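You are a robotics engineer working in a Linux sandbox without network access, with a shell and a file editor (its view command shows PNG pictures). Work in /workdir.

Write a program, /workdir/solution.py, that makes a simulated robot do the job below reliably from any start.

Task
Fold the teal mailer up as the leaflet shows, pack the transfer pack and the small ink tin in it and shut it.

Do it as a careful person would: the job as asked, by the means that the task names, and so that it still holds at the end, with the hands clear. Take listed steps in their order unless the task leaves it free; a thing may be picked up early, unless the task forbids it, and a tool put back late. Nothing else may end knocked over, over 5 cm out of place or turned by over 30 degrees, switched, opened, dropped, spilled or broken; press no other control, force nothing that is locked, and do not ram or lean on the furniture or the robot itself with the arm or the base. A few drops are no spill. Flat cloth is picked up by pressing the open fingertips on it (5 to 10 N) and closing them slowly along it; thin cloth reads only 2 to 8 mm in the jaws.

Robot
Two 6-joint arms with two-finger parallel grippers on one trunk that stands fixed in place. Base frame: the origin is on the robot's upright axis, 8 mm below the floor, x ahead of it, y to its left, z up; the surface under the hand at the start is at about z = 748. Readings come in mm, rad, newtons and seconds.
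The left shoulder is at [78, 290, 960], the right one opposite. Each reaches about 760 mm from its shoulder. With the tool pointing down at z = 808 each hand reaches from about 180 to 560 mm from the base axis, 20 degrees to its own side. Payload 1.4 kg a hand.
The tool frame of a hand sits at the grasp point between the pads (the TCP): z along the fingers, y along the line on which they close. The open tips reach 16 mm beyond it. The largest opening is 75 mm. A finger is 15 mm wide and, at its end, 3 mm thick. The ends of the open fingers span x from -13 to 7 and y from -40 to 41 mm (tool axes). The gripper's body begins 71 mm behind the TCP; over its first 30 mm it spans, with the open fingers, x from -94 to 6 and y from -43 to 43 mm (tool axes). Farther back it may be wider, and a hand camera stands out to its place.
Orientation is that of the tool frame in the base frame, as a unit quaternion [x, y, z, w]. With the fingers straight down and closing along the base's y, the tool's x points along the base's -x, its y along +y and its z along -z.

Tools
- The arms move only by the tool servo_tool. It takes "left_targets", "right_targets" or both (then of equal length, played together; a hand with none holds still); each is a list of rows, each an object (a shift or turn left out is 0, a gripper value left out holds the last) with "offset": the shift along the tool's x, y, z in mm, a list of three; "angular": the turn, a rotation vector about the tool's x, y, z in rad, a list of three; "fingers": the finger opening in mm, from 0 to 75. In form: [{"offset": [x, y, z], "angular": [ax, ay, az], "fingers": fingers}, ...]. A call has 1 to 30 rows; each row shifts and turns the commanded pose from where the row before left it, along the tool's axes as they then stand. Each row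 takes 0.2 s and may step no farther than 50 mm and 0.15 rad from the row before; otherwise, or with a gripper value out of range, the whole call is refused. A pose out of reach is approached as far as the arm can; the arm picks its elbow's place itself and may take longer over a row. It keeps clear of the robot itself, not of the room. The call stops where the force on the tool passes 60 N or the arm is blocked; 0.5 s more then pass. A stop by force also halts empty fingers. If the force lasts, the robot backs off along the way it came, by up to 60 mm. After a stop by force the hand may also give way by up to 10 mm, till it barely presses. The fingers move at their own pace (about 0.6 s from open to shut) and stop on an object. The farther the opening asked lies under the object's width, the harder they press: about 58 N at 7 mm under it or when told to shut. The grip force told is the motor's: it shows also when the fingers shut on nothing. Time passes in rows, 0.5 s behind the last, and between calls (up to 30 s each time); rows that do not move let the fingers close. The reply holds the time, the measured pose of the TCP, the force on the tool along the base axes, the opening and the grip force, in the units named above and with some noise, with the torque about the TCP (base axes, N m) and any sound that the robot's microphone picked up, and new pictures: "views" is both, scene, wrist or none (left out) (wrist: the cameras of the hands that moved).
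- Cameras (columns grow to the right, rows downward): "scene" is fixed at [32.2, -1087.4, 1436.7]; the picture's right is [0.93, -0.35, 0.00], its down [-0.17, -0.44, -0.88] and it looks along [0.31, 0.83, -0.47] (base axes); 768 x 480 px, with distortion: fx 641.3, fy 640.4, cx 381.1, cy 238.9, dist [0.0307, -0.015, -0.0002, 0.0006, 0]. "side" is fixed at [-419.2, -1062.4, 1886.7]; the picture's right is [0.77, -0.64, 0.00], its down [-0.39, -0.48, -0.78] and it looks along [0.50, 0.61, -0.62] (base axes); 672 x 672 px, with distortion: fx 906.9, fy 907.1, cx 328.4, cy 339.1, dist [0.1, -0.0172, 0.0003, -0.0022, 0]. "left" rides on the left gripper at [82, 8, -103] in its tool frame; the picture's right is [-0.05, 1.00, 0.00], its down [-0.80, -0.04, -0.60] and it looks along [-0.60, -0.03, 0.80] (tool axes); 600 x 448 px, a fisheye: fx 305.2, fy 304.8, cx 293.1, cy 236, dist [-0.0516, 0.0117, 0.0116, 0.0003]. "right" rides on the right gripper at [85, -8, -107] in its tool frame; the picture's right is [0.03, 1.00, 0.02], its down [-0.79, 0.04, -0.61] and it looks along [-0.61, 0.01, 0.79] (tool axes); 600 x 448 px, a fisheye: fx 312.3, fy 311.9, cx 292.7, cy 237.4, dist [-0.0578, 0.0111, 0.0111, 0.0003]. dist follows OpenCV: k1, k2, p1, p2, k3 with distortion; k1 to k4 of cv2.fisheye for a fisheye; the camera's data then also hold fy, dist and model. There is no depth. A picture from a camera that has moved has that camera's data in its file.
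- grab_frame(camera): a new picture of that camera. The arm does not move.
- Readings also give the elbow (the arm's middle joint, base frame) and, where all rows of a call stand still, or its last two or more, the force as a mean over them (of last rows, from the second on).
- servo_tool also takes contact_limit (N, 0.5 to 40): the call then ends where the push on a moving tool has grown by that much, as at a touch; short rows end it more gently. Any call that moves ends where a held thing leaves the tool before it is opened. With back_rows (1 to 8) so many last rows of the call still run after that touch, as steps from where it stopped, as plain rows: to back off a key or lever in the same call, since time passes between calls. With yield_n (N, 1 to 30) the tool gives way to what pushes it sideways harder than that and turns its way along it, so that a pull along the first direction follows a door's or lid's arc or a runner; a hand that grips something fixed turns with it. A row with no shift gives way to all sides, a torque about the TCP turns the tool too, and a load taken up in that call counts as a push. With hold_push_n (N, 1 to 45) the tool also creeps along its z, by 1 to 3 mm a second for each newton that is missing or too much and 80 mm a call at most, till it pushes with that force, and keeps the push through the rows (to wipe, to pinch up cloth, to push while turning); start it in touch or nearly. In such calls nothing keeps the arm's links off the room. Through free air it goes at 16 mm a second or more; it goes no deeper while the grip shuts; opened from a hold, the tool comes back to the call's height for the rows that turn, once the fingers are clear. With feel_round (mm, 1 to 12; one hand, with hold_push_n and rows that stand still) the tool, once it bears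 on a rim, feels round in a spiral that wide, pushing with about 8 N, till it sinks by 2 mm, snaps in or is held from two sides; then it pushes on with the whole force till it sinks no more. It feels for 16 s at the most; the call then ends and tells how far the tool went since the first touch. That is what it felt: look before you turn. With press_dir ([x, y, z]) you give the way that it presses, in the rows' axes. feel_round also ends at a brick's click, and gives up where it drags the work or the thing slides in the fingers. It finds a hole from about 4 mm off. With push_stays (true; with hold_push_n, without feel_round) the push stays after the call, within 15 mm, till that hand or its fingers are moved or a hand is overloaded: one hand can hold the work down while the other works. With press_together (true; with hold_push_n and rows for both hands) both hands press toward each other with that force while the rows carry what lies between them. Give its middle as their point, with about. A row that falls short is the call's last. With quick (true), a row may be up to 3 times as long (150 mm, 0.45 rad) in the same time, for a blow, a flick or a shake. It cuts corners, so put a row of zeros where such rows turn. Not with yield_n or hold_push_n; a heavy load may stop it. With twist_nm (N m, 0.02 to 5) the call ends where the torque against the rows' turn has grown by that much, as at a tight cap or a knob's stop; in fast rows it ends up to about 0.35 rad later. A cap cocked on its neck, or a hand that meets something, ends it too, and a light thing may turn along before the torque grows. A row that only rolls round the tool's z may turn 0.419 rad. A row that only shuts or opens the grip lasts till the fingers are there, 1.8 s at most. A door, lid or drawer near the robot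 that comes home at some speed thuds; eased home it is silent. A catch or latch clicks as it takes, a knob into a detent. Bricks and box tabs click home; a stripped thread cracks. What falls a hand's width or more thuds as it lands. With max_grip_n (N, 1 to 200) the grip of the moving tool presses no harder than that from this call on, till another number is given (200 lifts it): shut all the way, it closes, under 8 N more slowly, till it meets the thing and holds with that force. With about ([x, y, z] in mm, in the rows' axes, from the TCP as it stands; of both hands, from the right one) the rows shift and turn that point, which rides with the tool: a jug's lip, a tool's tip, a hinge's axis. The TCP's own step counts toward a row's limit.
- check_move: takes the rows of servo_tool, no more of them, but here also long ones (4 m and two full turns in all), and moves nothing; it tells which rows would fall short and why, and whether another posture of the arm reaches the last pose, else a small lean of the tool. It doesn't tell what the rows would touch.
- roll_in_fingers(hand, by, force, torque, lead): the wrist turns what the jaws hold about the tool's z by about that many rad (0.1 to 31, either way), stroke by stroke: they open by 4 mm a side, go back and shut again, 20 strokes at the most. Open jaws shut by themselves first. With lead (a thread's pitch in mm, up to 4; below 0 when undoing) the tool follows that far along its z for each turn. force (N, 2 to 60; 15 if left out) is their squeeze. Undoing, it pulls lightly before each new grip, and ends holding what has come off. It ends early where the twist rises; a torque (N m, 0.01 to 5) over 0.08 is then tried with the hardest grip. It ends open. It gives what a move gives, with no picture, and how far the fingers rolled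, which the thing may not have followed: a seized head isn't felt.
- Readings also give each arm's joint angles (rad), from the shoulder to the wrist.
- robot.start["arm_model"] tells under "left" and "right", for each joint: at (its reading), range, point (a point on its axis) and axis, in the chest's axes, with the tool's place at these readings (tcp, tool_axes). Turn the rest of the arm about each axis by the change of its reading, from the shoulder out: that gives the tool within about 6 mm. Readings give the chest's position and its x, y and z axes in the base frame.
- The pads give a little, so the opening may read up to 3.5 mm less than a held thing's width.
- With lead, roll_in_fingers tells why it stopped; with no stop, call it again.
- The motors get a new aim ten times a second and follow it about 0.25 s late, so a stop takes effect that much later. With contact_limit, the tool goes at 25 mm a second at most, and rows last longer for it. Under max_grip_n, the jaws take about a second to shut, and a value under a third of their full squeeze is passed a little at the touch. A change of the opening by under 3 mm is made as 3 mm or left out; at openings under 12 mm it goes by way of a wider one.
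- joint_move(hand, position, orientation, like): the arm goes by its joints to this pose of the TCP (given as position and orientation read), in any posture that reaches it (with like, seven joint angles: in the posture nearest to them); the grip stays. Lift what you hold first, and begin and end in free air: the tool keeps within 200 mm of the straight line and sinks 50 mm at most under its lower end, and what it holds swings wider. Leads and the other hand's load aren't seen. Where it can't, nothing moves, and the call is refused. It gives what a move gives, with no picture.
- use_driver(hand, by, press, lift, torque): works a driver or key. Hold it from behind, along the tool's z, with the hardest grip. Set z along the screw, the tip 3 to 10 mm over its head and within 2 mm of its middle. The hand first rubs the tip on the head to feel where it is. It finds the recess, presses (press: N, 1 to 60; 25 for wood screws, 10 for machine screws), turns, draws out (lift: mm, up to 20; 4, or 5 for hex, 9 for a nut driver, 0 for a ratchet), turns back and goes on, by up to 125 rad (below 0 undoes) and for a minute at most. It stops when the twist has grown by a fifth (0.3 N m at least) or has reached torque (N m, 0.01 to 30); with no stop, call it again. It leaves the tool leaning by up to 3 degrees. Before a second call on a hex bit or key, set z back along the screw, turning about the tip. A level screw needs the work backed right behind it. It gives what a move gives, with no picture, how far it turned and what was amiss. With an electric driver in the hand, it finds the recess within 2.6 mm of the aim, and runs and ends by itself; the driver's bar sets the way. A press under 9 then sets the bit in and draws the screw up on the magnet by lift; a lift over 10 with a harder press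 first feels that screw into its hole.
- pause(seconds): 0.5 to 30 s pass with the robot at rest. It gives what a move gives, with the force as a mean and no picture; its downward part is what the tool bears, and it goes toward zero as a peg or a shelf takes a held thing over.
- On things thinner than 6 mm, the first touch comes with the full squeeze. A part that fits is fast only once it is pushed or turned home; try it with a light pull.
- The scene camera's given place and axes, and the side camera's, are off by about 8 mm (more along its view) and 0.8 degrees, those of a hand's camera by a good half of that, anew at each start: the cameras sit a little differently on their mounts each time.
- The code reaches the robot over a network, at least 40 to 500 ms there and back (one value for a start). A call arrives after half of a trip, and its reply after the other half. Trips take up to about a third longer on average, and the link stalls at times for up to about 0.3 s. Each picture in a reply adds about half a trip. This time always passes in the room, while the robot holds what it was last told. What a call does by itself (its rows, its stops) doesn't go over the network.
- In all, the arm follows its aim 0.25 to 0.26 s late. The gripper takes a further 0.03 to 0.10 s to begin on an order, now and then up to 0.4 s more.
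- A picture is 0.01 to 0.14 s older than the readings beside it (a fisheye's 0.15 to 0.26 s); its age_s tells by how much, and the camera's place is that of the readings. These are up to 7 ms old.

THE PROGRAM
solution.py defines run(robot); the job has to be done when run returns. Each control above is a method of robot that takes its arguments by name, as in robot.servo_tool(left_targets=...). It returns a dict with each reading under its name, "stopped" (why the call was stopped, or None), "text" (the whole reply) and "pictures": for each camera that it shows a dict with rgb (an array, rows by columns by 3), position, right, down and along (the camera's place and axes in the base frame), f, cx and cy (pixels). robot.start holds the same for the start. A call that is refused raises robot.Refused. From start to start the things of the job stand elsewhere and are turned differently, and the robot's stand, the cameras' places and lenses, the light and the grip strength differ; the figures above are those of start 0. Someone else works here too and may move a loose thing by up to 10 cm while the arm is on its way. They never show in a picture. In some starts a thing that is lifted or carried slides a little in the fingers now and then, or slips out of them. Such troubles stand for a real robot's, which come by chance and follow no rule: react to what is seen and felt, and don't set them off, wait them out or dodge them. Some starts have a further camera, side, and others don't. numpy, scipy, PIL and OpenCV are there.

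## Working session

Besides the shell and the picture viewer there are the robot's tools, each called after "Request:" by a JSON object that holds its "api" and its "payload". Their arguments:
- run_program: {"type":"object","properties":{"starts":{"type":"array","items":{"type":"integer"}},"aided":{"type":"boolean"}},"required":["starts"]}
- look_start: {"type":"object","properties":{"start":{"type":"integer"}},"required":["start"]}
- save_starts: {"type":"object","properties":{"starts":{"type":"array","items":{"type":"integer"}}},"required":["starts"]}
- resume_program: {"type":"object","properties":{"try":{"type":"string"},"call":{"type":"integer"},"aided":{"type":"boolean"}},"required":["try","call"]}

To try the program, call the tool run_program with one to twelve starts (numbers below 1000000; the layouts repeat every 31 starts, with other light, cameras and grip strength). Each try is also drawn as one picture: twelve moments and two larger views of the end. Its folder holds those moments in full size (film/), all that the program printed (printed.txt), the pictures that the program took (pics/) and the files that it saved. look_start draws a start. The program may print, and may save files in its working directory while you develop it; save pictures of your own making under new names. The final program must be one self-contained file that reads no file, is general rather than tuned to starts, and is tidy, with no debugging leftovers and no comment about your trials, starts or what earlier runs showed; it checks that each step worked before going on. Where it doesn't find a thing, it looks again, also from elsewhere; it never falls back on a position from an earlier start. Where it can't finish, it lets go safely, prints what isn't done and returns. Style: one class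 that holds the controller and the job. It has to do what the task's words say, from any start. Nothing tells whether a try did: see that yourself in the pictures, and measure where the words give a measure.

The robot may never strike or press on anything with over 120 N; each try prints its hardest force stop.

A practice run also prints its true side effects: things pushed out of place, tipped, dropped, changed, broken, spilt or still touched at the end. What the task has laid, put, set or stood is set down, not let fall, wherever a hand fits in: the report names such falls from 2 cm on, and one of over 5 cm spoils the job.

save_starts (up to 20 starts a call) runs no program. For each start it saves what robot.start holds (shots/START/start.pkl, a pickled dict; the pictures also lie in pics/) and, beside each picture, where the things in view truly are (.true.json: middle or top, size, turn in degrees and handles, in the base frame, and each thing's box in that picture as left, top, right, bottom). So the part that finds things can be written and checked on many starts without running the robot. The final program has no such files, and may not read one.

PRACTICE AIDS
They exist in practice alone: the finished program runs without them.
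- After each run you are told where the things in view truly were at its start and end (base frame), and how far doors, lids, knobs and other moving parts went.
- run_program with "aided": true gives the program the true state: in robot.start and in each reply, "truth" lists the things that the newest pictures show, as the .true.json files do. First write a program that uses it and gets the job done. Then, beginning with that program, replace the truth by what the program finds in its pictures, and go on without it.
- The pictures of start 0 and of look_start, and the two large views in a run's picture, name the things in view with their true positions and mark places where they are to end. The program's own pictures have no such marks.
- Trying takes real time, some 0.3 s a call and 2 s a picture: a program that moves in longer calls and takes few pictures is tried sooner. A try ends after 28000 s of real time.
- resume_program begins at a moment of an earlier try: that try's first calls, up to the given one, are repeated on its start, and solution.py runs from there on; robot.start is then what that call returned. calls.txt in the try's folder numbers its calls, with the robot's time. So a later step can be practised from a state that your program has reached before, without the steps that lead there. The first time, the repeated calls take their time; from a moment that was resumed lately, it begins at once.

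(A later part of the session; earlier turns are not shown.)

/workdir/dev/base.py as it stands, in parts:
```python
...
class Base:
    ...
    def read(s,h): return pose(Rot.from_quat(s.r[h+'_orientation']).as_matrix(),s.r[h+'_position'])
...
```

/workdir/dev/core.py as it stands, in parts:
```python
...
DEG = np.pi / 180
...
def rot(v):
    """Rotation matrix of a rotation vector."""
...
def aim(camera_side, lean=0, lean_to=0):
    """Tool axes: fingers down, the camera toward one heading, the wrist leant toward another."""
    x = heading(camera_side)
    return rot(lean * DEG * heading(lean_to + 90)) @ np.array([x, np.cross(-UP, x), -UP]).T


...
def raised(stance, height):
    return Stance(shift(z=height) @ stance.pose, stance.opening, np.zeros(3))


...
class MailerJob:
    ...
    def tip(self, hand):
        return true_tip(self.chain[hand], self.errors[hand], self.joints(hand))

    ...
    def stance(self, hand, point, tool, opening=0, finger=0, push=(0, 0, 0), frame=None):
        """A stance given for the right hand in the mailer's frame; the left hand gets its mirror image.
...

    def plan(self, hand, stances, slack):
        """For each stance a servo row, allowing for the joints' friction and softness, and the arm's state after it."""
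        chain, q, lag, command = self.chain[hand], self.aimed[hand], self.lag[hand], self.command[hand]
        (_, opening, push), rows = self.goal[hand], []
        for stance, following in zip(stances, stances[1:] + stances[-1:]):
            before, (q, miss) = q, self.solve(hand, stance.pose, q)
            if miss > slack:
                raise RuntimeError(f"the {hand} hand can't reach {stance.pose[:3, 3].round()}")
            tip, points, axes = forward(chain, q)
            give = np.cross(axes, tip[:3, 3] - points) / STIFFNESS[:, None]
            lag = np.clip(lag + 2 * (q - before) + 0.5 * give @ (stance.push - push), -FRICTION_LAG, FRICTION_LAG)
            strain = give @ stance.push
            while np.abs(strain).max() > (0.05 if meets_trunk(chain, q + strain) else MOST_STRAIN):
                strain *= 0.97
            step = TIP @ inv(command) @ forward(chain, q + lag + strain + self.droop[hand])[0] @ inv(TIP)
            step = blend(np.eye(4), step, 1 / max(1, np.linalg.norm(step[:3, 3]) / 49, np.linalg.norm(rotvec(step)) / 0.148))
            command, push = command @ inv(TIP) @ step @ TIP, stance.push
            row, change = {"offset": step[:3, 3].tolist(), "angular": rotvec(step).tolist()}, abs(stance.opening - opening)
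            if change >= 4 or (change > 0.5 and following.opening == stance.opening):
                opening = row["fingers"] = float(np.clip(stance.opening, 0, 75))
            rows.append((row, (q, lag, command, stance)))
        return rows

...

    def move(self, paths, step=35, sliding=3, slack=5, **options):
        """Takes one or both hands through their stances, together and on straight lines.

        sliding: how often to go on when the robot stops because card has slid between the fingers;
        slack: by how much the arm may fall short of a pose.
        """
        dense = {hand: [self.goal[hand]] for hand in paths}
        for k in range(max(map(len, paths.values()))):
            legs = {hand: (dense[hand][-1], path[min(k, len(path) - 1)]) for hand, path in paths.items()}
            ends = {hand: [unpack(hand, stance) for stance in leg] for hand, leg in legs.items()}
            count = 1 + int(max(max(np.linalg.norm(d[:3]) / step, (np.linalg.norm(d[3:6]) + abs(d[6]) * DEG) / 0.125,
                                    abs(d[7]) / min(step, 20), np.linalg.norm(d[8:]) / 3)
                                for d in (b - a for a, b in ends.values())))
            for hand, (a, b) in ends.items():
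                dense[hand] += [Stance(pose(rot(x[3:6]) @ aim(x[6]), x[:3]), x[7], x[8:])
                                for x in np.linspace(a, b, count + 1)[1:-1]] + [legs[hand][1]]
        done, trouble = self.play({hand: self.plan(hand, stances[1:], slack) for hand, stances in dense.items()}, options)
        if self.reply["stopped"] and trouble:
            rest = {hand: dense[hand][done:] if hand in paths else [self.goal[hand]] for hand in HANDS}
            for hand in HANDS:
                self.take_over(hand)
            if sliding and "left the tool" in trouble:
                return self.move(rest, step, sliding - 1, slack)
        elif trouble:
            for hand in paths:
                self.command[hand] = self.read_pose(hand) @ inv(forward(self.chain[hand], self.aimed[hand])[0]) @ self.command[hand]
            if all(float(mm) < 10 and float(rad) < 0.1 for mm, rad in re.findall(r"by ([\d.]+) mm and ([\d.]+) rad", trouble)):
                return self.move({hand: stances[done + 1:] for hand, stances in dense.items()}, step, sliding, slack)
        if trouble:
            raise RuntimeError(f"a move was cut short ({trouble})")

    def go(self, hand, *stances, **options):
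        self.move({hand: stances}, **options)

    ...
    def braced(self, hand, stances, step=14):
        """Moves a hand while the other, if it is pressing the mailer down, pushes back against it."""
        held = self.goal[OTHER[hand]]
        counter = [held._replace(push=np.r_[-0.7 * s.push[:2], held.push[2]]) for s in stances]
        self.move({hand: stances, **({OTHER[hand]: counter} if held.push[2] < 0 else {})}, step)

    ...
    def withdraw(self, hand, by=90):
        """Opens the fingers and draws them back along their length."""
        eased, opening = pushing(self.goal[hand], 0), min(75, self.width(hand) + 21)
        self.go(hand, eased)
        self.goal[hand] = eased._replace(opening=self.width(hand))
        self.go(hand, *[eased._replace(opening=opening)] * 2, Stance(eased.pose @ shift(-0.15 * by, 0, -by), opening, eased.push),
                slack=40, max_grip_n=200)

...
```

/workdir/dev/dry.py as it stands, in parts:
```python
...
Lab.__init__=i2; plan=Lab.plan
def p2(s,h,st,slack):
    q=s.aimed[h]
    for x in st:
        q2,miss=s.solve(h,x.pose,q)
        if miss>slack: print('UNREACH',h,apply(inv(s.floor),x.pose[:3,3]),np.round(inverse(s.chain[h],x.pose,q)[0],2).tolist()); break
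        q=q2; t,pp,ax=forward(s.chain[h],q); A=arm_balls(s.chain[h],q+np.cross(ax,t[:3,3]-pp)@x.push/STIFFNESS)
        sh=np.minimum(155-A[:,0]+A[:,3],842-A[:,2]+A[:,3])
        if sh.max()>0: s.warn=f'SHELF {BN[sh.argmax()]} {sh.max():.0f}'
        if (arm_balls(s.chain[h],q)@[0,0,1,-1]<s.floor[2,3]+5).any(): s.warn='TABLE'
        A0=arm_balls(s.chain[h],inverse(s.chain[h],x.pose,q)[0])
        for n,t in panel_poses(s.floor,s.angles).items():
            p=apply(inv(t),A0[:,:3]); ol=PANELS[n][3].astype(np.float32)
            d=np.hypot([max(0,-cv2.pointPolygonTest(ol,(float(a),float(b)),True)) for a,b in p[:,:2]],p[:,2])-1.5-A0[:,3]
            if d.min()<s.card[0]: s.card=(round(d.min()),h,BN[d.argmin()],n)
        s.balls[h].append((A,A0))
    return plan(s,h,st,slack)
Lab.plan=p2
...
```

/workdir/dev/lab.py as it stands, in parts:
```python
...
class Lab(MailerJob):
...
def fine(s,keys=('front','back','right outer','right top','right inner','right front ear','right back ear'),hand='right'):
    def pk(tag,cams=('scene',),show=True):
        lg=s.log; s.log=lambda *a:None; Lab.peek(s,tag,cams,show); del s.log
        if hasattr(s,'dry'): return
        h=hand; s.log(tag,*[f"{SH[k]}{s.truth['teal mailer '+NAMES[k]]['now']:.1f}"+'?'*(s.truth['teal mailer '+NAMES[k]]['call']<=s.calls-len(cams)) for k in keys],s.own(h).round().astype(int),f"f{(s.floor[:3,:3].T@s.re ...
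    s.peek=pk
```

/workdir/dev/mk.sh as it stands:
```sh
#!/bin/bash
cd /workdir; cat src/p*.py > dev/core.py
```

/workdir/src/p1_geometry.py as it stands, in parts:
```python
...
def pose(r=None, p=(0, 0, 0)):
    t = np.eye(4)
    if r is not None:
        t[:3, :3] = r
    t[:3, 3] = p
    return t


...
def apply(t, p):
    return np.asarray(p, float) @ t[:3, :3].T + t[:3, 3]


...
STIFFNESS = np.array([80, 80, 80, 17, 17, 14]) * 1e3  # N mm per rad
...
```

View /workdir/v/a.png

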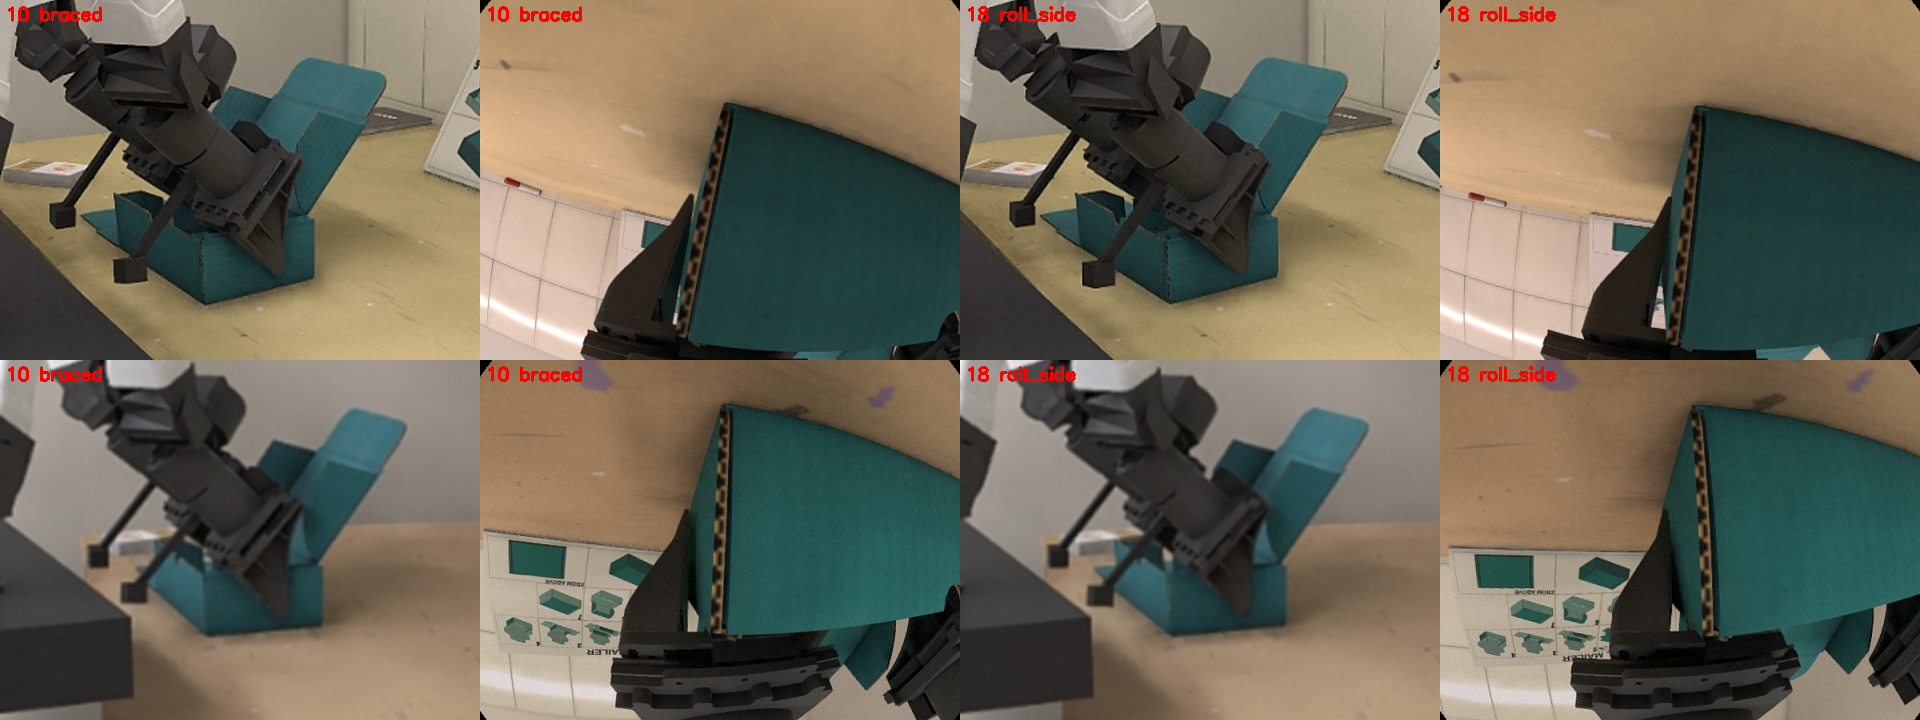

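```bash
cd /workdir && cat > solution.py <<'E'
import sys; sys.path.insert(0,'/workdir/dev')
from lab import *
@guarded
def run(robot):
    s=Lab(robot,'095_start15/c396'); self=s; hand='right'
    fine(s,('right outer','right top','right inner'))
    def at(x, z, lean, opening, inward=0, down=0):
        deep = np.interp(z, (17, 44), (1, 0)) * (x < 120)
        tool = rot([0, lean * DEG, 0]) @ aim(-90, 38 + 8 * deep, -90)
        return self.stance(hand, (x, 28 * deep - 6, z), tool, opening, -1, (-inward, 0, -down))
    tall = 20
    self.go(hand, raised(at(270, 22, 40, 50), 78), at(270, 22 + tall, 40, 50))
    self.braced(hand, [at(215, 28 + tall, 40, 50), at(170, 42 + tall, 40, 56, 1.5), at(130, 44 + tall, 40, 62, 3, 1), at(106, 48, 40, 62, 5, 3)])
    self.braced(hand, [at(106, 45, 20, 60, 4, 3.5), at(106, 43, 5, 53, 3, 3.5), at(107, 36, 0, 44, 3, 3), at(108, 28, -2, 35, 2, 2), at(108, 17, -4, 30, 1, 1.5)], 6)
    self.braced(hand, [at(108, 15, -4, 30, 1, 1), at(105, 15, -4, 12)] + [at(101, 15, -4, 0)] * 4, 8)
    s.auto=('scene',)
    self.go(hand, *[at(100, 12, 0, 0, 0, 3)]*3)
    self.goal[hand]=self.goal[hand]._replace(opening=9)
    for d in (3,12,22,30,40):
        self.go(hand, *[at(106.5, 12, 0, 13, 0, d)]*3)
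        if s.clicks>=2: break
    self.withdraw(hand)
E
python3 dev/dry.py 2>&1 | grep -v card
```

```text
8 dry done
```

Request:
{"api": "resume_program", "payload": {"try": "095_start15", "call": 396, "aided": true}}

```text
start 15: the program ran to its end; ended at 706 s after 20 calls; force stops 0; side effects: order box left back ear is still touched; picture: runs/100_start15/film.png
truly, at the start (base frame, mm): teal mailer middle [477.0, -197.0, 743.0], turned 61.0 degrees; transfer pack middle [359.0, 434.0, 751.0], turned 127.0 degrees; teal mailer inside top [474.0, -195.0, 745.0], turned 61.0 degrees; small ink tin middle [537.0, -493.0, 751.0], turned -179.0 degrees; teal mailer left back ear middle [335.0, -263.0, 743.0], turned to 0.0 degrees (shut 90.0, open 0.0); teal mailer left lid wing middle [259.0, -207.0, 743.0], turned to 0.0 degrees (shut 90.0, open 0.0); teal mailer back wall middle [396.0, -151.0, 743.0], turned to -0.0 degrees (shut 90.0, open 0.0); teal mailer left outer wall middle [412.0, -315.0, 743.0], turned to 0.0 degrees (shut 90.0, open 0.0); teal mailer lid middle [317.0, -107.0, 743.0], turned to -0.0 degrees (shut 90.0, open 0.0); teal mailer left wall top middle [395.0, -345.0, 743.0], turned to 0.0 degrees (shut 90.0, open 0.0); teal mailer left inner wall middle [378.0, -375.0, 743.0], turned to 0.0 degrees (shut 90.0, open 0.0); teal mailer tuck flap middle [240.0, -64.0, 743.0], turned to -0.0 degrees (shut 90.0, open 0.0); teal mailer left front ear middle [495.0, -353.0, 743.0], turned to -0.0 degrees (shut 90.0, open 0.0); teal mailer right lid wing middle [372.0, -6.0, 743.0], turned to 0.0 degrees (shut 90.0, open 0.0); teal mailer front wall middle [558.0, -242.0, 743.0], turned to 0.0 degrees (shut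 90.0, open 0.0); teal mailer right back ear middle [460.0, -41.0, 743.0], turned to 0.0 degrees (shut 90.0, open 0.0)
truly, at the end (base frame, mm): teal mailer middle [400.0, 8.0, 743.0], turned -88.0 degrees; transfer pack middle [359.0, 434.0, 751.0], turned 127.0 degrees; teal mailer inside top [404.0, 9.0, 745.0], turned -88.0 degrees; small ink tin middle [537.0, -493.0, 751.0], turned -179.0 degrees; teal mailer left back ear middle [430.0, 108.0, 773.0], turned to 92.3 degrees (shut 90.0, open 0.0); teal mailer right inner wall middle [404.0, -95.0, 810.0], turned to 68.2 degrees (shut 90.0, open 0.0); teal mailer left outer wall middle [395.0, 143.0, 743.0], turned to 0.6 degrees (shut 90.0, open 0.0); teal mailer right wall top middle [405.0, -126.0, 801.0], turned to 40.5 degrees (shut 90.0, open 0.0); teal mailer left front ear middle [361.0, 109.0, 775.0], turned to 85.6 degrees (shut 90.0, open 0.0); teal mailer right front ear middle [368.0, -95.0, 775.0], turned to 86.1 degrees (shut 90.0, open 0.0); teal mailer right outer wall middle [404.0, -111.0, 770.0], turned to 59.4 degrees (shut 90.0, open 0.0); teal mailer left wall top middle [394.0, 178.0, 744.0], turned to 0.0 degrees (shut 90.0, open 0.0); teal mailer right back ear middle [437.0, -90.0, 773.0], turned to 89.3 degrees (shut 90.0, open 0.0); teal mailer left lid wing middle [477.0, 106.0, 868.0], turned to 83.6 degrees (shut 90.0, open 0.0); teal mailer back wall middle [461.0, 11.0, 775.0], turned to 91.4 degrees (shut 90.0, open 0.0); teal mailer left inner wall middle [392.0, 212.0, 744.0], turned to -0.0 degrees (shut 90.0, open 0.0)
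truly, parts that move: teal mailer left back ear turns from 90 (shut) to 0 (open) degrees: 0 at the start, 0 to 93.1 on the way, 92.3 at the end; teal mailer left lid wing turns from 90 (shut) to 0 (open) degrees: 0 at the start, 0 to 83.6 on the way, 83.6 at the end; teal mailer back wall turns from 90 (shut) to 0 (open) degrees: -0 at the start, -0 to 91.7 on the way, 91.4 at the end; teal mailer left outer wall turns from 90 (shut) to 0 (open) degrees: 0 at the start, 0 to 0.7 on the way, 0.6 at the end; teal mailer lid turns from 90 (shut) to 0 (open) degrees: -0 at the start, -41.3 to -0 on the way, -41.3 at the end; teal mailer left wall top turns from 90 (shut) to 0 (open) degrees: 0 at the start, 0 to 0 on the way, 0 at the end; teal mailer left inner wall turns from 90 (shut) to 0 (open) degrees: 0 at the start, 0 to 0 on the way, -0 at the end; teal mailer tuck flap turns from 90 (shut) to 0 (open) degrees: -0 at the start, -0 to -0 on the way, -0 at the end
```

```bash
cd /workdir && ./L 1
```

```text
100_start15
1 run Ro90.3 Rt60.4 Ri119.2 [97 20 14] f[-8 5 8] w8
2 run Ro89.9 Rt63.8 Ri111.2 [96 22 15] f[0 0 7] w14
3 run Ro89.8 Rt69.6 Ri107.6 [97 20 12] f[1 -2 17] w12
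4 run Ro89.8 Rt69.7 Ri107.4 [98 16 9] f[1 -2 26] w12
5 run Ro89.8 Rt69.7 Ri107.4 [97 18 10] f[0 -2 25] w12
6 run Ro89.8 Rt69.8 Ri107.4 [98 16 8] f[0 -2 26] w12
7 withdraw Ro89.8 Rt69.5 Ri107.6 [97 23 15] f[0 0 -1] w12
8 withdraw Ro59.5 Rt40.5 Ri68.2 [99 -31 85] f[-1 2 -1] w33
```

```bash
cd /workdir && python3 - <<'E'
t=open('solution.py').read()
i=t.index("    self.braced(hand, [at(108, 15")
t=t[:i]+'''    self.braced(hand, [at(108, 15, -4, 30, 1, 1), at(106, 15, -4, 14)], 8)
    s.auto=('scene',)
    self.go(hand, at(107, 12, 0, 14, 0, 3), *[at(107, 12, 0, 14, 0, 20)]*3)
    for g in (6,12,25):
        self.go(hand, *[at(100, 12, 0, 0, 0, 20)]*5,max_grip_n=g)
        self.goal[hand]=self.goal[hand]._replace(opening=9)
        self.go(hand, *[at(107, 12, 0, 14, 0, 20)]*3)
        if s.clicks>=2: break
    self.withdraw(hand)
'''
open('solution.py','w').write(t)
E
python3 dev/dry.py 2>&1 | grep -v card
```

```text
8 dry done
```

Request:
{"api": "resume_program", "payload": {"try": "095_start15", "call": 396, "aided": true}}

```text
start 15: the program ran to its end; ended at 708 s after 23 calls; force stops 0; side effects: order box left back ear is still touched; picture: runs/101_start15/film.png
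truly, at the start (base frame, mm): teal mailer middle [477.0, -197.0, 743.0], turned 61.0 degrees; transfer pack middle [359.0, 434.0, 751.0], turned 127.0 degrees; teal mailer inside top [474.0, -195.0, 745.0], turned 61.0 degrees; small ink tin middle [537.0, -493.0, 751.0], turned -179.0 degrees; teal mailer left back ear middle [335.0, -263.0, 743.0], turned to 0.0 degrees (shut 90.0, open 0.0); teal mailer left lid wing middle [259.0, -207.0, 743.0], turned to 0.0 degrees (shut 90.0, open 0.0); teal mailer back wall middle [396.0, -151.0, 743.0], turned to -0.0 degrees (shut 90.0, open 0.0); teal mailer left outer wall middle [412.0, -315.0, 743.0], turned to 0.0 degrees (shut 90.0, open 0.0); teal mailer lid middle [317.0, -107.0, 743.0], turned to -0.0 degrees (shut 90.0, open 0.0); teal mailer left wall top middle [395.0, -345.0, 743.0], turned to 0.0 degrees (shut 90.0, open 0.0); teal mailer left inner wall middle [378.0, -375.0, 743.0], turned to 0.0 degrees (shut 90.0, open 0.0); teal mailer tuck flap middle [240.0, -64.0, 743.0], turned to -0.0 degrees (shut 90.0, open 0.0); teal mailer left front ear middle [495.0, -353.0, 743.0], turned to -0.0 degrees (shut 90.0, open 0.0); teal mailer right lid wing middle [372.0, -6.0, 743.0], turned to 0.0 degrees (shut 90.0, open 0.0); teal mailer front wall middle [558.0, -242.0, 743.0], turned to 0.0 degrees (shut 90.0, open 0.0); teal mailer right back ear middle [460.0, -41.0, 743.0], turned to 0.0 degrees (shut 90.0, open 0.0)
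truly, at the end (base frame, mm): teal mailer middle [401.0, 7.0, 744.0], turned -88.0 degrees; transfer pack middle [359.0, 434.0, 751.0], turned 127.0 degrees; teal mailer inside top [405.0, 7.0, 745.0], turned -88.0 degrees; small ink tin middle [537.0, -493.0, 751.0], turned -179.0 degrees; teal mailer left back ear middle [431.0, 108.0, 773.0], turned to 90.7 degrees (shut 90.0, open 0.0); teal mailer right inner wall middle [405.0, -98.0, 811.0], turned to 67.6 degrees (shut 90.0, open 0.0); teal mailer left outer wall middle [396.0, 142.0, 743.0], turned to 0.5 degrees (shut 90.0, open 0.0); teal mailer right wall top middle [406.0, -129.0, 801.0], turned to 41.3 degrees (shut 90.0, open 0.0); teal mailer left front ear middle [361.0, 107.0, 775.0], turned to 85.6 degrees (shut 90.0, open 0.0); teal mailer right front ear middle [369.0, -96.0, 776.0], turned to 85.7 degrees (shut 90.0, open 0.0); teal mailer right outer wall middle [405.0, -113.0, 771.0], turned to 57.9 degrees (shut 90.0, open 0.0); teal mailer left wall top middle [395.0, 176.0, 743.0], turned to 0.0 degrees (shut 90.0, open 0.0); teal mailer right back ear middle [438.0, -92.0, 774.0], turned to 89.2 degrees (shut 90.0, open 0.0); teal mailer left lid wing middle [479.0, 105.0, 868.0], turned to 83.6 degrees (shut 90.0, open 0.0); teal mailer back wall middle [462.0, 9.0, 775.0], turned to 91.1 degrees (shut 90.0, open 0.0); teal mailer left inner wall middle [393.0, 211.0, 743.0], turned to -0.0 degrees (shut 90.0, open 0.0)
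truly, parts that move: teal mailer left back ear turns from 90 (shut) to 0 (open) degrees: 0 at the start, 0 to 93.1 on the way, 90.7 at the end; teal mailer left lid wing turns from 90 (shut) to 0 (open) degrees: 0 at the start, 0 to 83.6 on the way, 83.6 at the end; teal mailer back wall turns from 90 (shut) to 0 (open) degrees: -0 at the start, -0 to 91.7 on the way, 91.1 at the end; teal mailer left outer wall turns from 90 (shut) to 0 (open) degrees: 0 at the start, 0 to 0.7 on the way, 0.5 at the end; teal mailer lid turns from 90 (shut) to 0 (open) degrees: -0 at the start, -41.3 to -0 on the way, -41.3 at the end; teal mailer left wall top turns from 90 (shut) to 0 (open) degrees: 0 at the start, 0 to 0 on the way, 0 at the end; teal mailer left inner wall turns from 90 (shut) to 0 (open) degrees: 0 at the start, 0 to 0 on the way, -0 at the end; teal mailer tuck flap turns from 90 (shut) to 0 (open) degrees: -0 at the start, -0 to -0 on the way, -0 at the end
```

```bash
cd /workdir && ./L 1
```

```text
101_start15
 KEY stopped in row 4 (right hand) the held thing left the tool; the commanded pose is now the measured one
1 run Ro89.8 Rt70.0 Ri108.3 [99 17 9] f[-3 -1 24] w14
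2 run Ro90.3 Rt68.7 Ri110.0 [101 17 9] f[0 -4 26] w10
3 run Ro89.8 Rt69.6 Ri109.1 [99 17 10] f[-2 -2 23] w14
4 run Ro90.3 Rt68.8 Ri110.1 [100 17 9] f[0 -2 25] w10
5 run Ro89.8 Rt69.6 Ri109.3 [99 17 9] f[-2 -2 23] w14
6 run Ro90.2 Rt71.2 Ri108.9 [101 17 9] f[1 -2 25] w9
7 run Ro89.8 Rt69.9 Ri108.8 [99 17 9] f[-2 -2 24] w14
8 withdraw Ro89.7 Rt67.0 Ri107.7 [98 24 16] f[0 -4 1] w14
9 withdraw Ro57.9 Rt41.3 Ri67.6 [103 -32 84] f[-2 4 -2] w35
```

```bash
cd /workdir && grep -n "^STIFFNESS\|^FRICTION_LAG\|^TIP\|^WALL" src/*.py; grep -n "def arm_balls" -A16 src/p1_geometry.py; grep -n "def meets_trunk" -A8 src/p1_geometry.py; grep -n "def finger_hull" -A8 src/*.py
cat > /tmp/e.py <<'E'
import sys; sys.path.insert(0,'/workdir/dev'); from ed import *
sub('def plan(self, hand, stances, slack):','def plan(self, hand, stances, slack, bearing):')
sub('give = np.cross(axes, tip[:3, 3] - points) / STIFFNESS[:, None]','give = np.cross(axes, apply(tip, (0, 0, -bearing)) - points) / STIFFNESS[:, None]')
sub('sliding=3, slack=5, **options):','sliding=3, slack=5, bearing=0, **options):')
sub('''        slack: by how much the arm may fall short of a pose.''','''        slack: by how much the arm may fall short of a pose; bearing: how far behind the fingertips the hand pushes.''')
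sub('self.plan(hand, stances[1:], slack) for','self.plan(hand, stances[1:], slack, bearing) for')
sub('sliding - 1, slack)','sliding - 1, slack, bearing)')
sub('step, sliding, slack)','step, sliding, slack, bearing)')
E
python3 /tmp/e.py; sed -i 's/def p2(s,h,st,slack):/def p2(s,h,st,slack,b):/; s/return plan(s,h,st,slack)/return plan(s,h,st,slack,b)/' dev/dry.py
python3 - <<'E'
t=open('solution.py').read()
i=t.index("    self.go(hand, at(107, 12, 0, 14, 0, 3)")
t=t[:i]+'''    for d in (3,12,20,28):
        self.go(hand, *[at(107, 13, 0, 14, 0, d)]*3,bearing=87)
        if s.clicks>=2: break
    else:
      for g in (12,25):
        self.go(hand, *[at(100, 13, 0, 0, 0, 20)]*5,max_grip_n=g,bearing=87)
        self.goal[hand]=self.goal[hand]._replace(opening=9)
        self.go(hand, *[at(107, 13, 0, 14, 0, 20)]*3,bearing=87)
        if s.clicks>=2: break
    self.go(hand, at(107, 13, 0, 14),bearing=87)
    self.withdraw(hand)
'''
open('solution.py','w').write(t)
E
python3 dev/dry.py 2>&1 | grep -v card
```

```text
src/p1_geometry.py:105:TIP = shift(z=16)                                   # from the TCP to the fingers' ends
src/p1_geometry.py:106:STIFFNESS = np.array([80, 80, 80, 17, 17, 14]) * 1e3  # N mm per rad
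src/p1_geometry.py:107:FRICTION_LAG = np.array([0.003, 0.012, 0.006, 0.004, 0.006, 0.006])
src/p1_geometry.py:187:WALL = 63.0
168:def arm_balls(chain, q):
169-    """Balls (x, y, z, radius) that cover an arm from the elbow to the root of the fingers."""
170-    t, p, a = forward(chain, q)
171-    body = [(x, y, -96, 24) for x in (-10, -44, -78) for y in (-28, 28)]
172-    body += [(-44, 0, -130, 33), (-44, 0, -165, 33), (-44, 0, -195, 35), (15, 0, -130, 12), (50, 0, -130, 12)]
173-    body = np.array(body + [(93, 0, -130, 24)], float)
174-    links = [(*(p[3] + s * (p[2] - p[3])), 40) for s in np.linspace(0, 1, 7)] + [(*p[4], 42)]
175-    return np.r_[links, np.c_[apply(t, body[:, :3]), body[:, 3]]]
176-
177-
178-def meets_trunk(chain, q):
179-    """Whether the robot would turn an aim down for being too near the shelf on its own trunk."""
180-    balls = arm_balls(chain, q)
181-    return (balls[:, [0, 2]] - balls[:, 3:] < (158, 843)).all(1).any()
182-
183-
184-# ------------------------------------------------------------------ the mailer
178:def meets_trunk(chain, q):
179-    """Whether the robot would turn an aim down for being too near the shelf on its own trunk."""
180-    balls = arm_balls(chain, q)
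181-    return (balls[:, [0, 2]] - balls[:, 3:] < (158, 843)).all(1).any()
182-
183-
184-# ------------------------------------------------------------------ the mailer
185-
186-HALF_CARD = 1.5
src/p1_geometry.py:161:def finger_hull(side, opening):
src/p1_geometry.py-162-    """Corners of one finger in the fingertips' frame."""
src/p1_geometry.py-163-    corners = [(7, 0, 0), (-7, 0, 0), (7, 4, 0), (-7, 4, 0), (10, 0, -82), (-60, 0, -82), (-50, 0, -58),
src/p1_geometry.py-164-               (10, 22, -62), (10, 22, -82), (-60, 22, -82)]
src/p1_geometry.py-165-    return np.array([(x, side * (y + opening / 2), z) for x, y, z in corners], float)
src/p1_geometry.py-166-
src/p1_geometry.py-167-
src/p1_geometry.py-168-def arm_balls(chain, q):
src/p1_geometry.py-169-    """Balls (x, y, z, radius) that cover an arm from the elbow to the root of the fingers."""
8 dry done
```

Request:
{"api": "resume_program", "payload": {"try": "095_start15", "call": 396, "aided": true}}

```text
start 15: the program ran to its end; ended at 709 s after 26 calls; force stops 0; side effects: order box left back ear is still touched; picture: runs/102_start15/film.png
truly, at the start (base frame, mm): teal mailer middle [477.0, -197.0, 743.0], turned 61.0 degrees; transfer pack middle [359.0, 434.0, 751.0], turned 127.0 degrees; teal mailer inside top [474.0, -195.0, 745.0], turned 61.0 degrees; small ink tin middle [537.0, -493.0, 751.0], turned -179.0 degrees; teal mailer left back ear middle [335.0, -263.0, 743.0], turned to 0.0 degrees (shut 90.0, open 0.0); teal mailer left lid wing middle [259.0, -207.0, 743.0], turned to 0.0 degrees (shut 90.0, open 0.0); teal mailer back wall middle [396.0, -151.0, 743.0], turned to -0.0 degrees (shut 90.0, open 0.0); teal mailer left outer wall middle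 [412.0, -315.0, 743.0], turned to 0.0 degrees (shut 90.0, open 0.0); teal mailer lid middle [317.0, -107.0, 743.0], turned to -0.0 degrees (shut 90.0, open 0.0); teal mailer left wall top middle [395.0, -345.0, 743.0], turned to 0.0 degrees (shut 90.0, open 0.0); teal mailer left inner wall middle [378.0, -375.0, 743.0], turned to 0.0 degrees (shut 90.0, open 0.0); teal mailer tuck flap middle [240.0, -64.0, 743.0], turned to -0.0 degrees (shut 90.0, open 0.0); teal mailer left front ear middle [495.0, -353.0, 743.0], turned to -0.0 degrees (shut 90.0, open 0.0); teal mailer right lid wing middle [372.0, -6.0, 743.0], turned to 0.0 degrees (shut 90.0, open 0.0); teal mailer front wall middle [558.0, -242.0, 743.0], turned to 0.0 degrees (shut 90.0, open 0.0); teal mailer right back ear middle [460.0, -41.0, 743.0], turned to 0.0 degrees (shut 90.0, open 0.0)
truly, at the end (base frame, mm): teal mailer middle [398.0, 8.0, 743.0], turned -89.0 degrees; transfer pack middle [359.0, 434.0, 751.0], turned 127.0 degrees; teal mailer inside top [402.0, 8.0, 745.0], turned -89.0 degrees; small ink tin middle [537.0, -493.0, 751.0], turned -179.0 degrees; teal mailer left back ear middle [430.0, 107.0, 773.0], turned to 93.2 degrees (shut 90.0, open 0.0); teal mailer right inner wall middle [400.0, -95.0, 811.0], turned to 66.6 degrees (shut 90.0, open 0.0); teal mailer left outer wall middle [396.0, 143.0, 743.0], turned to 0.6 degrees (shut 90.0, open 0.0); teal mailer right wall top middle [401.0, -126.0, 801.0], turned to 41.7 degrees (shut 90.0, open 0.0); teal mailer left front ear middle [360.0, 109.0, 775.0], turned to 85.6 degrees (shut 90.0, open 0.0); teal mailer right front ear middle [364.0, -95.0, 775.0], turned to 85.7 degrees (shut 90.0, open 0.0); teal mailer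 right outer wall middle [401.0, -111.0, 771.0], turned to 60.2 degrees (shut 90.0, open 0.0); teal mailer left wall top middle [395.0, 178.0, 744.0], turned to 0.0 degrees (shut 90.0, open 0.0); teal mailer right back ear middle [433.0, -91.0, 773.0], turned to 89.3 degrees (shut 90.0, open 0.0); teal mailer left lid wing middle [477.0, 104.0, 868.0], turned to 83.6 degrees (shut 90.0, open 0.0); teal mailer back wall middle [459.0, 9.0, 775.0], turned to 91.4 degrees (shut 90.0, open 0.0); teal mailer left inner wall middle [394.0, 212.0, 744.0], turned to -0.0 degrees (shut 90.0, open 0.0)
truly, parts that move: teal mailer left back ear turns from 90 (shut) to 0 (open) degrees: 0 at the start, 0 to 93.2 on the way, 93.2 at the end; teal mailer left lid wing turns from 90 (shut) to 0 (open) degrees: 0 at the start, 0 to 83.6 on the way, 83.6 at the end; teal mailer back wall turns from 90 (shut) to 0 (open) degrees: -0 at the start, -0 to 91.7 on the way, 91.4 at the end; teal mailer left outer wall turns from 90 (shut) to 0 (open) degrees: 0 at the start, 0 to 0.7 on the way, 0.6 at the end; teal mailer lid turns from 90 (shut) to 0 (open) degrees: -0 at the start, -41.3 to -0 on the way, -41.3 at the end; teal mailer left wall top turns from 90 (shut) to 0 (open) degrees: 0 at the start, 0 to 0 on the way, 0 at the end; teal mailer left inner wall turns from 90 (shut) to 0 (open) degrees: 0 at the start, 0 to 0 on the way, -0 at the end; teal mailer tuck flap turns from 90 (shut) to 0 (open) degrees: -0 at the start, -0 to -0 on the way, -0 at the end
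```

```bash
cd /workdir && ./L 1
```

```text
102_start15
1 run Ro89.9 Rt66.7 Ri108.6 [97 20 15] f[-1 -1 0] w15
2 run Ro89.8 Rt69.8 Ri106.1 [97 19 13] f[1 -3 16] w14
3 run Ro89.7 Rt70.2 Ri105.6 [97 18 12] f[1 -4 24] w14
4 run Ro89.7 Rt70.6 Ri105.3 [99 15 6] f[2 -5 31] w14
5 run Ro89.8 Rt69.7 Ri106.2 [97 19 13] f[2 -6 20] w13
6 run Ro89.8 Rt69.6 Ri106.5 [97 19 13] f[3 -6 20] w13
7 run Ro90.0 Rt69.8 Ri110.3 [98 19 12] f[3 -8 21] w9
8 run Ro89.6 Rt70.8 Ri103.8 [97 19 12] f[0 -6 20] w14
9 run Ro89.7 Rt65.6 Ri108.9 [97 24 17] f[0 -1 0] w14
10 withdraw Ro89.7 Rt65.6 Ri108.9 [97 24 17] f[0 0 0] w14
11 withdraw Ro60.2 Rt41.7 Ri66.6 [99 -33 85] f[-1 3 -1] w36
```

```bash
cd /workdir && python3 - <<'E'
t=open('solution.py').read()
i=t.index("    self.braced(hand, [at(108, 15")
t=t[:i]+'''    self.braced(hand, [at(108, 15, -4, 30, 1, 1), at(105, 15, -4, 12)] + [at(101, 15, -4, 0)] * 4, 8)
    s.auto=('scene',)
    for g in (6,12):
        self.go(hand, at(100, 14, 0, 0, 0, 3),*[at(100, 14, 0, 0, 0, 20)]*4,bearing=92,max_grip_n=30)
        self.go(hand, *[at(100, 14, 0, 0, 0, 20)]*5,max_grip_n=g,bearing=92)
        self.goal[hand]=self.goal[hand]._replace(opening=9)
        for d in (20,26,34):
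            self.go(hand, *[at(107, 14, 0, 14, 0, d)]*3,bearing=92)
        if s.clicks>=2: break
    self.go(hand, at(107, 14, 0, 14),bearing=92)
    self.withdraw(hand)
'''
open('solution.py','w').write(t)
E
python3 dev/dry.py 2>&1 | grep -v card
```

```text
8 :948 SHELF cam 13
:948 SHELF cam 5
dry done
```

Request:
{"api": "resume_program", "payload": {"try": "095_start15", "call": 396, "aided": true}}

```text
start 15: the program ran to its end; ended at 718 s after 30 calls; force stops 0; side effects: order box left back ear is still touched; picture: runs/103_start15/film.png
truly, at the start (base frame, mm): teal mailer middle [477.0, -197.0, 743.0], turned 61.0 degrees; transfer pack middle [359.0, 434.0, 751.0], turned 127.0 degrees; teal mailer inside top [474.0, -195.0, 745.0], turned 61.0 degrees; small ink tin middle [537.0, -493.0, 751.0], turned -179.0 degrees; teal mailer left back ear middle [335.0, -263.0, 743.0], turned to 0.0 degrees (shut 90.0, open 0.0); teal mailer left lid wing middle [259.0, -207.0, 743.0], turned to 0.0 degrees (shut 90.0, open 0.0); teal mailer back wall middle [396.0, -151.0, 743.0], turned to -0.0 degrees (shut 90.0, open 0.0); teal mailer left outer wall middle [412.0, -315.0, 743.0], turned to 0.0 degrees (shut 90.0, open 0.0); teal mailer lid middle [317.0, -107.0, 743.0], turned to -0.0 degrees (shut 90.0, open 0.0); teal mailer left wall top middle [395.0, -345.0, 743.0], turned to 0.0 degrees (shut 90.0, open 0.0); teal mailer left inner wall middle [378.0, -375.0, 743.0], turned to 0.0 degrees (shut 90.0, open 0.0); teal mailer tuck flap middle [240.0, -64.0, 743.0], turned to -0.0 degrees (shut 90.0, open 0.0); teal mailer left front ear middle [495.0, -353.0, 743.0], turned to -0.0 degrees (shut 90.0, open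 0.0); teal mailer right lid wing middle [372.0, -6.0, 743.0], turned to 0.0 degrees (shut 90.0, open 0.0); teal mailer front wall middle [558.0, -242.0, 743.0], turned to 0.0 degrees (shut 90.0, open 0.0); teal mailer right back ear middle [460.0, -41.0, 743.0], turned to 0.0 degrees (shut 90.0, open 0.0)
truly, at the end (base frame, mm): teal mailer middle [400.0, 8.0, 743.0], turned -88.0 degrees; transfer pack middle [359.0, 434.0, 751.0], turned 127.0 degrees; teal mailer inside top [404.0, 8.0, 745.0], turned -88.0 degrees; small ink tin middle [537.0, -493.0, 751.0], turned -179.0 degrees; teal mailer left back ear middle [430.0, 108.0, 773.0], turned to 92.2 degrees (shut 90.0, open 0.0); teal mailer right inner wall middle [404.0, -100.0, 809.0], turned to 69.5 degrees (shut 90.0, open 0.0); teal mailer left outer wall middle [395.0, 143.0, 743.0], turned to 0.6 degrees (shut 90.0, open 0.0); teal mailer left front ear middle [361.0, 109.0, 775.0], turned to 85.6 degrees (shut 90.0, open 0.0); teal mailer right front ear middle [368.0, -95.0, 775.0], turned to 85.5 degrees (shut 90.0, open 0.0); teal mailer right wall top middle [405.0, -130.0, 798.0], turned to 41.4 degrees (shut 90.0, open 0.0); teal mailer right outer wall middle [405.0, -113.0, 769.0], turned to 55.2 degrees (shut 90.0, open 0.0); teal mailer left wall top middle [394.0, 178.0, 744.0], turned to 0.0 degrees (shut 90.0, open 0.0); teal mailer right back ear middle [437.0, -91.0, 773.0], turned to 89.3 degrees (shut 90.0, open 0.0); teal mailer left lid wing middle [477.0, 106.0, 868.0], turned to 83.6 degrees (shut 90.0, open 0.0); teal mailer back wall middle [461.0, 11.0, 775.0], turned to 91.4 degrees (shut 90.0, open 0.0); teal mailer left inner wall middle [392.0, 212.0, 744.0], turned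 to -0.0 degrees (shut 90.0, open 0.0)
truly, parts that move: teal mailer left back ear turns from 90 (shut) to 0 (open) degrees: 0 at the start, 0 to 93.1 on the way, 92.2 at the end; teal mailer left lid wing turns from 90 (shut) to 0 (open) degrees: 0 at the start, 0 to 83.6 on the way, 83.6 at the end; teal mailer back wall turns from 90 (shut) to 0 (open) degrees: -0 at the start, -0 to 91.7 on the way, 91.4 at the end; teal mailer left outer wall turns from 90 (shut) to 0 (open) degrees: 0 at the start, 0 to 0.7 on the way, 0.6 at the end; teal mailer lid turns from 90 (shut) to 0 (open) degrees: -0 at the start, -41.3 to -0 on the way, -41.3 at the end; teal mailer left wall top turns from 90 (shut) to 0 (open) degrees: 0 at the start, 0 to 0 on the way, 0 at the end; teal mailer left inner wall turns from 90 (shut) to 0 (open) degrees: 0 at the start, 0 to 0 on the way, -0 at the end; teal mailer tuck flap turns from 90 (shut) to 0 (open) degrees: -0 at the start, -0 to -0 on the way, -0 at the end
```

```bash
cd /workdir && ./L 1
```

```text
103_start15
1 run Ro90.4 Rt60.4 Ri119.2 [99 16 10] f[-5 1 25] w9
2 run Ro90.2 Rt63.1 Ri116.6 [99 17 10] f[-5 0 24] w9
3 run Ro89.6 Rt70.0 Ri104.7 [96 19 12] f[-4 -2 22] w14
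4 run Ro89.5 Rt71.0 Ri103.7 [98 16 7] f[-2 -2 28] w14
5 run Ro89.5 Rt71.2 Ri103.4 [99 14 4] f[-2 -2 35] w14
6 run Ro90.0 Rt69.7 Ri110.4 [98 20 12] f[-1 -2 23] w9
7 run Ro89.9 Rt69.7 Ri110.4 [98 20 12] f[-2 -1 23] w9
8 run Ro89.5 Rt71.5 Ri102.7 [96 21 12] f[0 -3 23] w14
9 run Ro89.5 Rt71.5 Ri102.6 [98 16 8] f[0 -2 29] w14
10 run Ro89.5 Rt71.6 Ri102.5 [99 15 5] f[0 -1 33] w14
11 run Ro89.6 Rt70.4 Ri104.5 [96 23 16] f[-3 0 -2] w14
12 withdraw Ro89.6 Rt70.3 Ri104.6 [96 23 16] f[-2 0 -1] w14
13 withdraw Ro55.2 Rt41.4 Ri69.5 [99 -34 87] f[-1 2 -3] w35
```

```bash
cd /workdir && python3 - <<'E'
t=open('solution.py').read()
i=t.index("    self.braced(hand, [at(108, 15")
t=t[:i]+'''    self.braced(hand, [at(108, 15, -4, 30, 1, 1), at(106, 15, -4, 14)], 8)
    s.auto=('scene',)
    self.go(hand, at(107, 14, 0, 14, 0, 3), *[at(107, 14, 0, 14, 0, 20)]*2,bearing=92)
    for a in (2,4,6,8,10,6,2):
        self.go(hand, *[at(107+a, 14, -a, 14, 0, 20)]*2,bearing=92)
    self.go(hand, at(107, 14, 0, 14),bearing=92)
    self.withdraw(hand)
'''
open('solution.py','w').write(t)
E
python3 dev/dry.py 2>&1 | grep -v card
```

```text
dry done
```

Request:
{"api": "resume_program", "payload": {"try": "095_start15", "call": 396, "aided": true}}

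```text
start 15: the program ran to its end; ended at 708 s after 28 calls; force stops 0; side effects: order box left back ear is still touched; picture: runs/104_start15/film.png
truly, at the start (base frame, mm): teal mailer middle [477.0, -197.0, 743.0], turned 61.0 degrees; transfer pack middle [359.0, 434.0, 751.0], turned 127.0 degrees; teal mailer inside top [474.0, -195.0, 745.0], turned 61.0 degrees; small ink tin middle [537.0, -493.0, 751.0], turned -179.0 degrees; teal mailer left back ear middle [335.0, -263.0, 743.0], turned to 0.0 degrees (shut 90.0, open 0.0); teal mailer left lid wing middle [259.0, -207.0, 743.0], turned to 0.0 degrees (shut 90.0, open 0.0); teal mailer back wall middle [396.0, -151.0, 743.0], turned to -0.0 degrees (shut 90.0, open 0.0); teal mailer left outer wall middle [412.0, -315.0, 743.0], turned to 0.0 degrees (shut 90.0, open 0.0); teal mailer lid middle [317.0, -107.0, 743.0], turned to -0.0 degrees (shut 90.0, open 0.0); teal mailer left wall top middle [395.0, -345.0, 743.0], turned to 0.0 degrees (shut 90.0, open 0.0); teal mailer left inner wall middle [378.0, -375.0, 743.0], turned to 0.0 degrees (shut 90.0, open 0.0); teal mailer tuck flap middle [240.0, -64.0, 743.0], turned to -0.0 degrees (shut 90.0, open 0.0); teal mailer left front ear middle [495.0, -353.0, 743.0], turned to -0.0 degrees (shut 90.0, open 0.0); teal mailer right lid wing middle [372.0, -6.0, 743.0], turned to 0.0 degrees (shut 90.0, open 0.0); teal mailer front wall middle [558.0, -242.0, 743.0], turned to 0.0 degrees (shut 90.0, open 0.0); teal mailer right back ear middle [460.0, -41.0, 743.0], turned to 0.0 degrees (shut 90.0, open 0.0)
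truly, at the end (base frame, mm): teal mailer middle [400.0, 10.0, 743.0], turned -89.0 degrees; transfer pack middle [359.0, 434.0, 751.0], turned 127.0 degrees; teal mailer inside top [404.0, 10.0, 745.0], turned -89.0 degrees; small ink tin middle [537.0, -493.0, 751.0], turned -179.0 degrees; teal mailer left back ear middle [431.0, 109.0, 773.0], turned to 92.4 degrees (shut 90.0, open 0.0); teal mailer right inner wall middle [401.0, -93.0, 811.0], turned to 66.7 degrees (shut 90.0, open 0.0); teal mailer left outer wall middle [397.0, 145.0, 743.0], turned to 0.6 degrees (shut 90.0, open 0.0); teal mailer right wall top middle [402.0, -124.0, 801.0], turned to 41.5 degrees (shut 90.0, open 0.0); teal mailer left front ear middle [362.0, 111.0, 775.0], turned to 85.6 degrees (shut 90.0, open 0.0); teal mailer right front ear middle [365.0, -93.0, 775.0], turned to 85.9 degrees (shut 90.0, open 0.0); teal mailer right outer wall middle [401.0, -110.0, 771.0], turned to 60.0 degrees (shut 90.0, open 0.0); teal mailer left wall top middle [397.0, 179.0, 744.0], turned to -0.0 degrees (shut 90.0, open 0.0); teal mailer right back ear middle [434.0, -90.0, 773.0], turned to 89.2 degrees (shut 90.0, open 0.0); teal mailer left lid wing middle [479.0, 105.0, 868.0], turned to 83.6 degrees (shut 90.0, open 0.0); teal mailer back wall middle [460.0, 10.0, 775.0], turned to 91.3 degrees (shut 90.0, open 0.0); teal mailer left inner wall middle [396.0, 214.0, 744.0], turned to -0.0 degrees (shut 90.0, open 0.0)
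truly, parts that move: teal mailer left back ear turns from 90 (shut) to 0 (open) degrees: 0 at the start, 0 to 93.1 on the way, 92.4 at the end; teal mailer left lid wing turns from 90 (shut) to 0 (open) degrees: 0 at the start, 0 to 83.6 on the way, 83.6 at the end; teal mailer back wall turns from 90 (shut) to 0 (open) degrees: -0 at the start, -0 to 91.7 on the way, 91.3 at the end; teal mailer left outer wall turns from 90 (shut) to 0 (open) degrees: 0 at the start, 0 to 0.7 on the way, 0.6 at the end; teal mailer lid turns from 90 (shut) to 0 (open) degrees: -0 at the start, -41.3 to -0 on the way, -41.3 at the end; teal mailer left wall top turns from 90 (shut) to 0 (open) degrees: 0 at the start, 0 to 0 on the way, -0 at the end; teal mailer left inner wall turns from 90 (shut) to 0 (open) degrees: 0 at the start, 0 to 0 on the way, -0 at the end; teal mailer tuck flap turns from 90 (shut) to 0 (open) degrees: -0 at the start, -0 to -0 on the way, -0 at the end
```

```bash
cd /workdir && ./L 1
```

```text
104_start15
1 run Ro89.8 Rt69.7 Ri107.2 [97 17 12] f[-2 -4 23] w12
2 run Ro89.8 Rt69.8 Ri107.2 [98 18 12] f[2 -6 25] w13
3 run Ro89.8 Rt69.7 Ri107.3 [98 18 12] f[3 -6 25] w14
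4 run Ro89.8 Rt69.7 Ri107.6 [99 19 13] f[-1 -8 23] w11
5 run Ro89.8 Rt69.7 Ri107.6 [99 19 13] f[1 -7 25] w15
6 run Ro89.9 Rt69.4 Ri108.4 [100 19 13] f[3 -9 26] w16
 KEY stopped in row 2 (right hand) the held thing left the tool; the commanded pose is now the measured one
7 run Ro89.8 Rt69.6 Ri108.6 [98 20 12] f[-3 -5 22] w13
8 run Ro89.8 Rt69.6 Ri108.6 [98 20 12] f[-3 -5 22] w13
9 run Ro89.8 Rt69.9 Ri108.3 [96 20 13] f[-3 -1 17] w13
10 run Ro89.8 Rt68.7 Ri107.6 [96 22 16] f[-2 0 -2] w13
11 withdraw Ro89.8 Rt68.7 Ri107.6 [96 22 15] f[-2 0 -1] w13
12 withdraw Ro60.0 Rt41.5 Ri66.7 [103 -37 83] f[-1 3 -1] w34
```

```bash
cd /workdir && python3 - <<'E'
t=open('solution.py').read()
i=t.index("    self.braced(hand, [at(108, 15")
t=t[:i]+'''    self.braced(hand, [at(108, 15, -4, 30, 1, 1), at(108, 15, -2, 20)], 8)
    s.auto=('scene',)
    for g in (6,12):
        self.go(hand, *[at(101, 16, -1, 0)]*8,max_grip_n=g)
        for d in (8,16,24,32,0):
            self.go(hand, *[at(101, 15, -1, 0, 0, d)]*3,bearing=120)
        if s.clicks>=2: break
        self.go(hand, *[at(108, 16, -1, 16)]*3)
    self.withdraw(hand)
'''
open('solution.py','w').write(t)
E
sed -i 's/ w{s.width(h):.0f}")$/ w{s.width(h):.0f} g{s.reply[h+"_grasp_force"]:.0f}")/' dev/lab.py; python3 dev/dry.py 2>&1 | grep -v card
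```

```text
8 :948 SHELF cam 6
dry done
```

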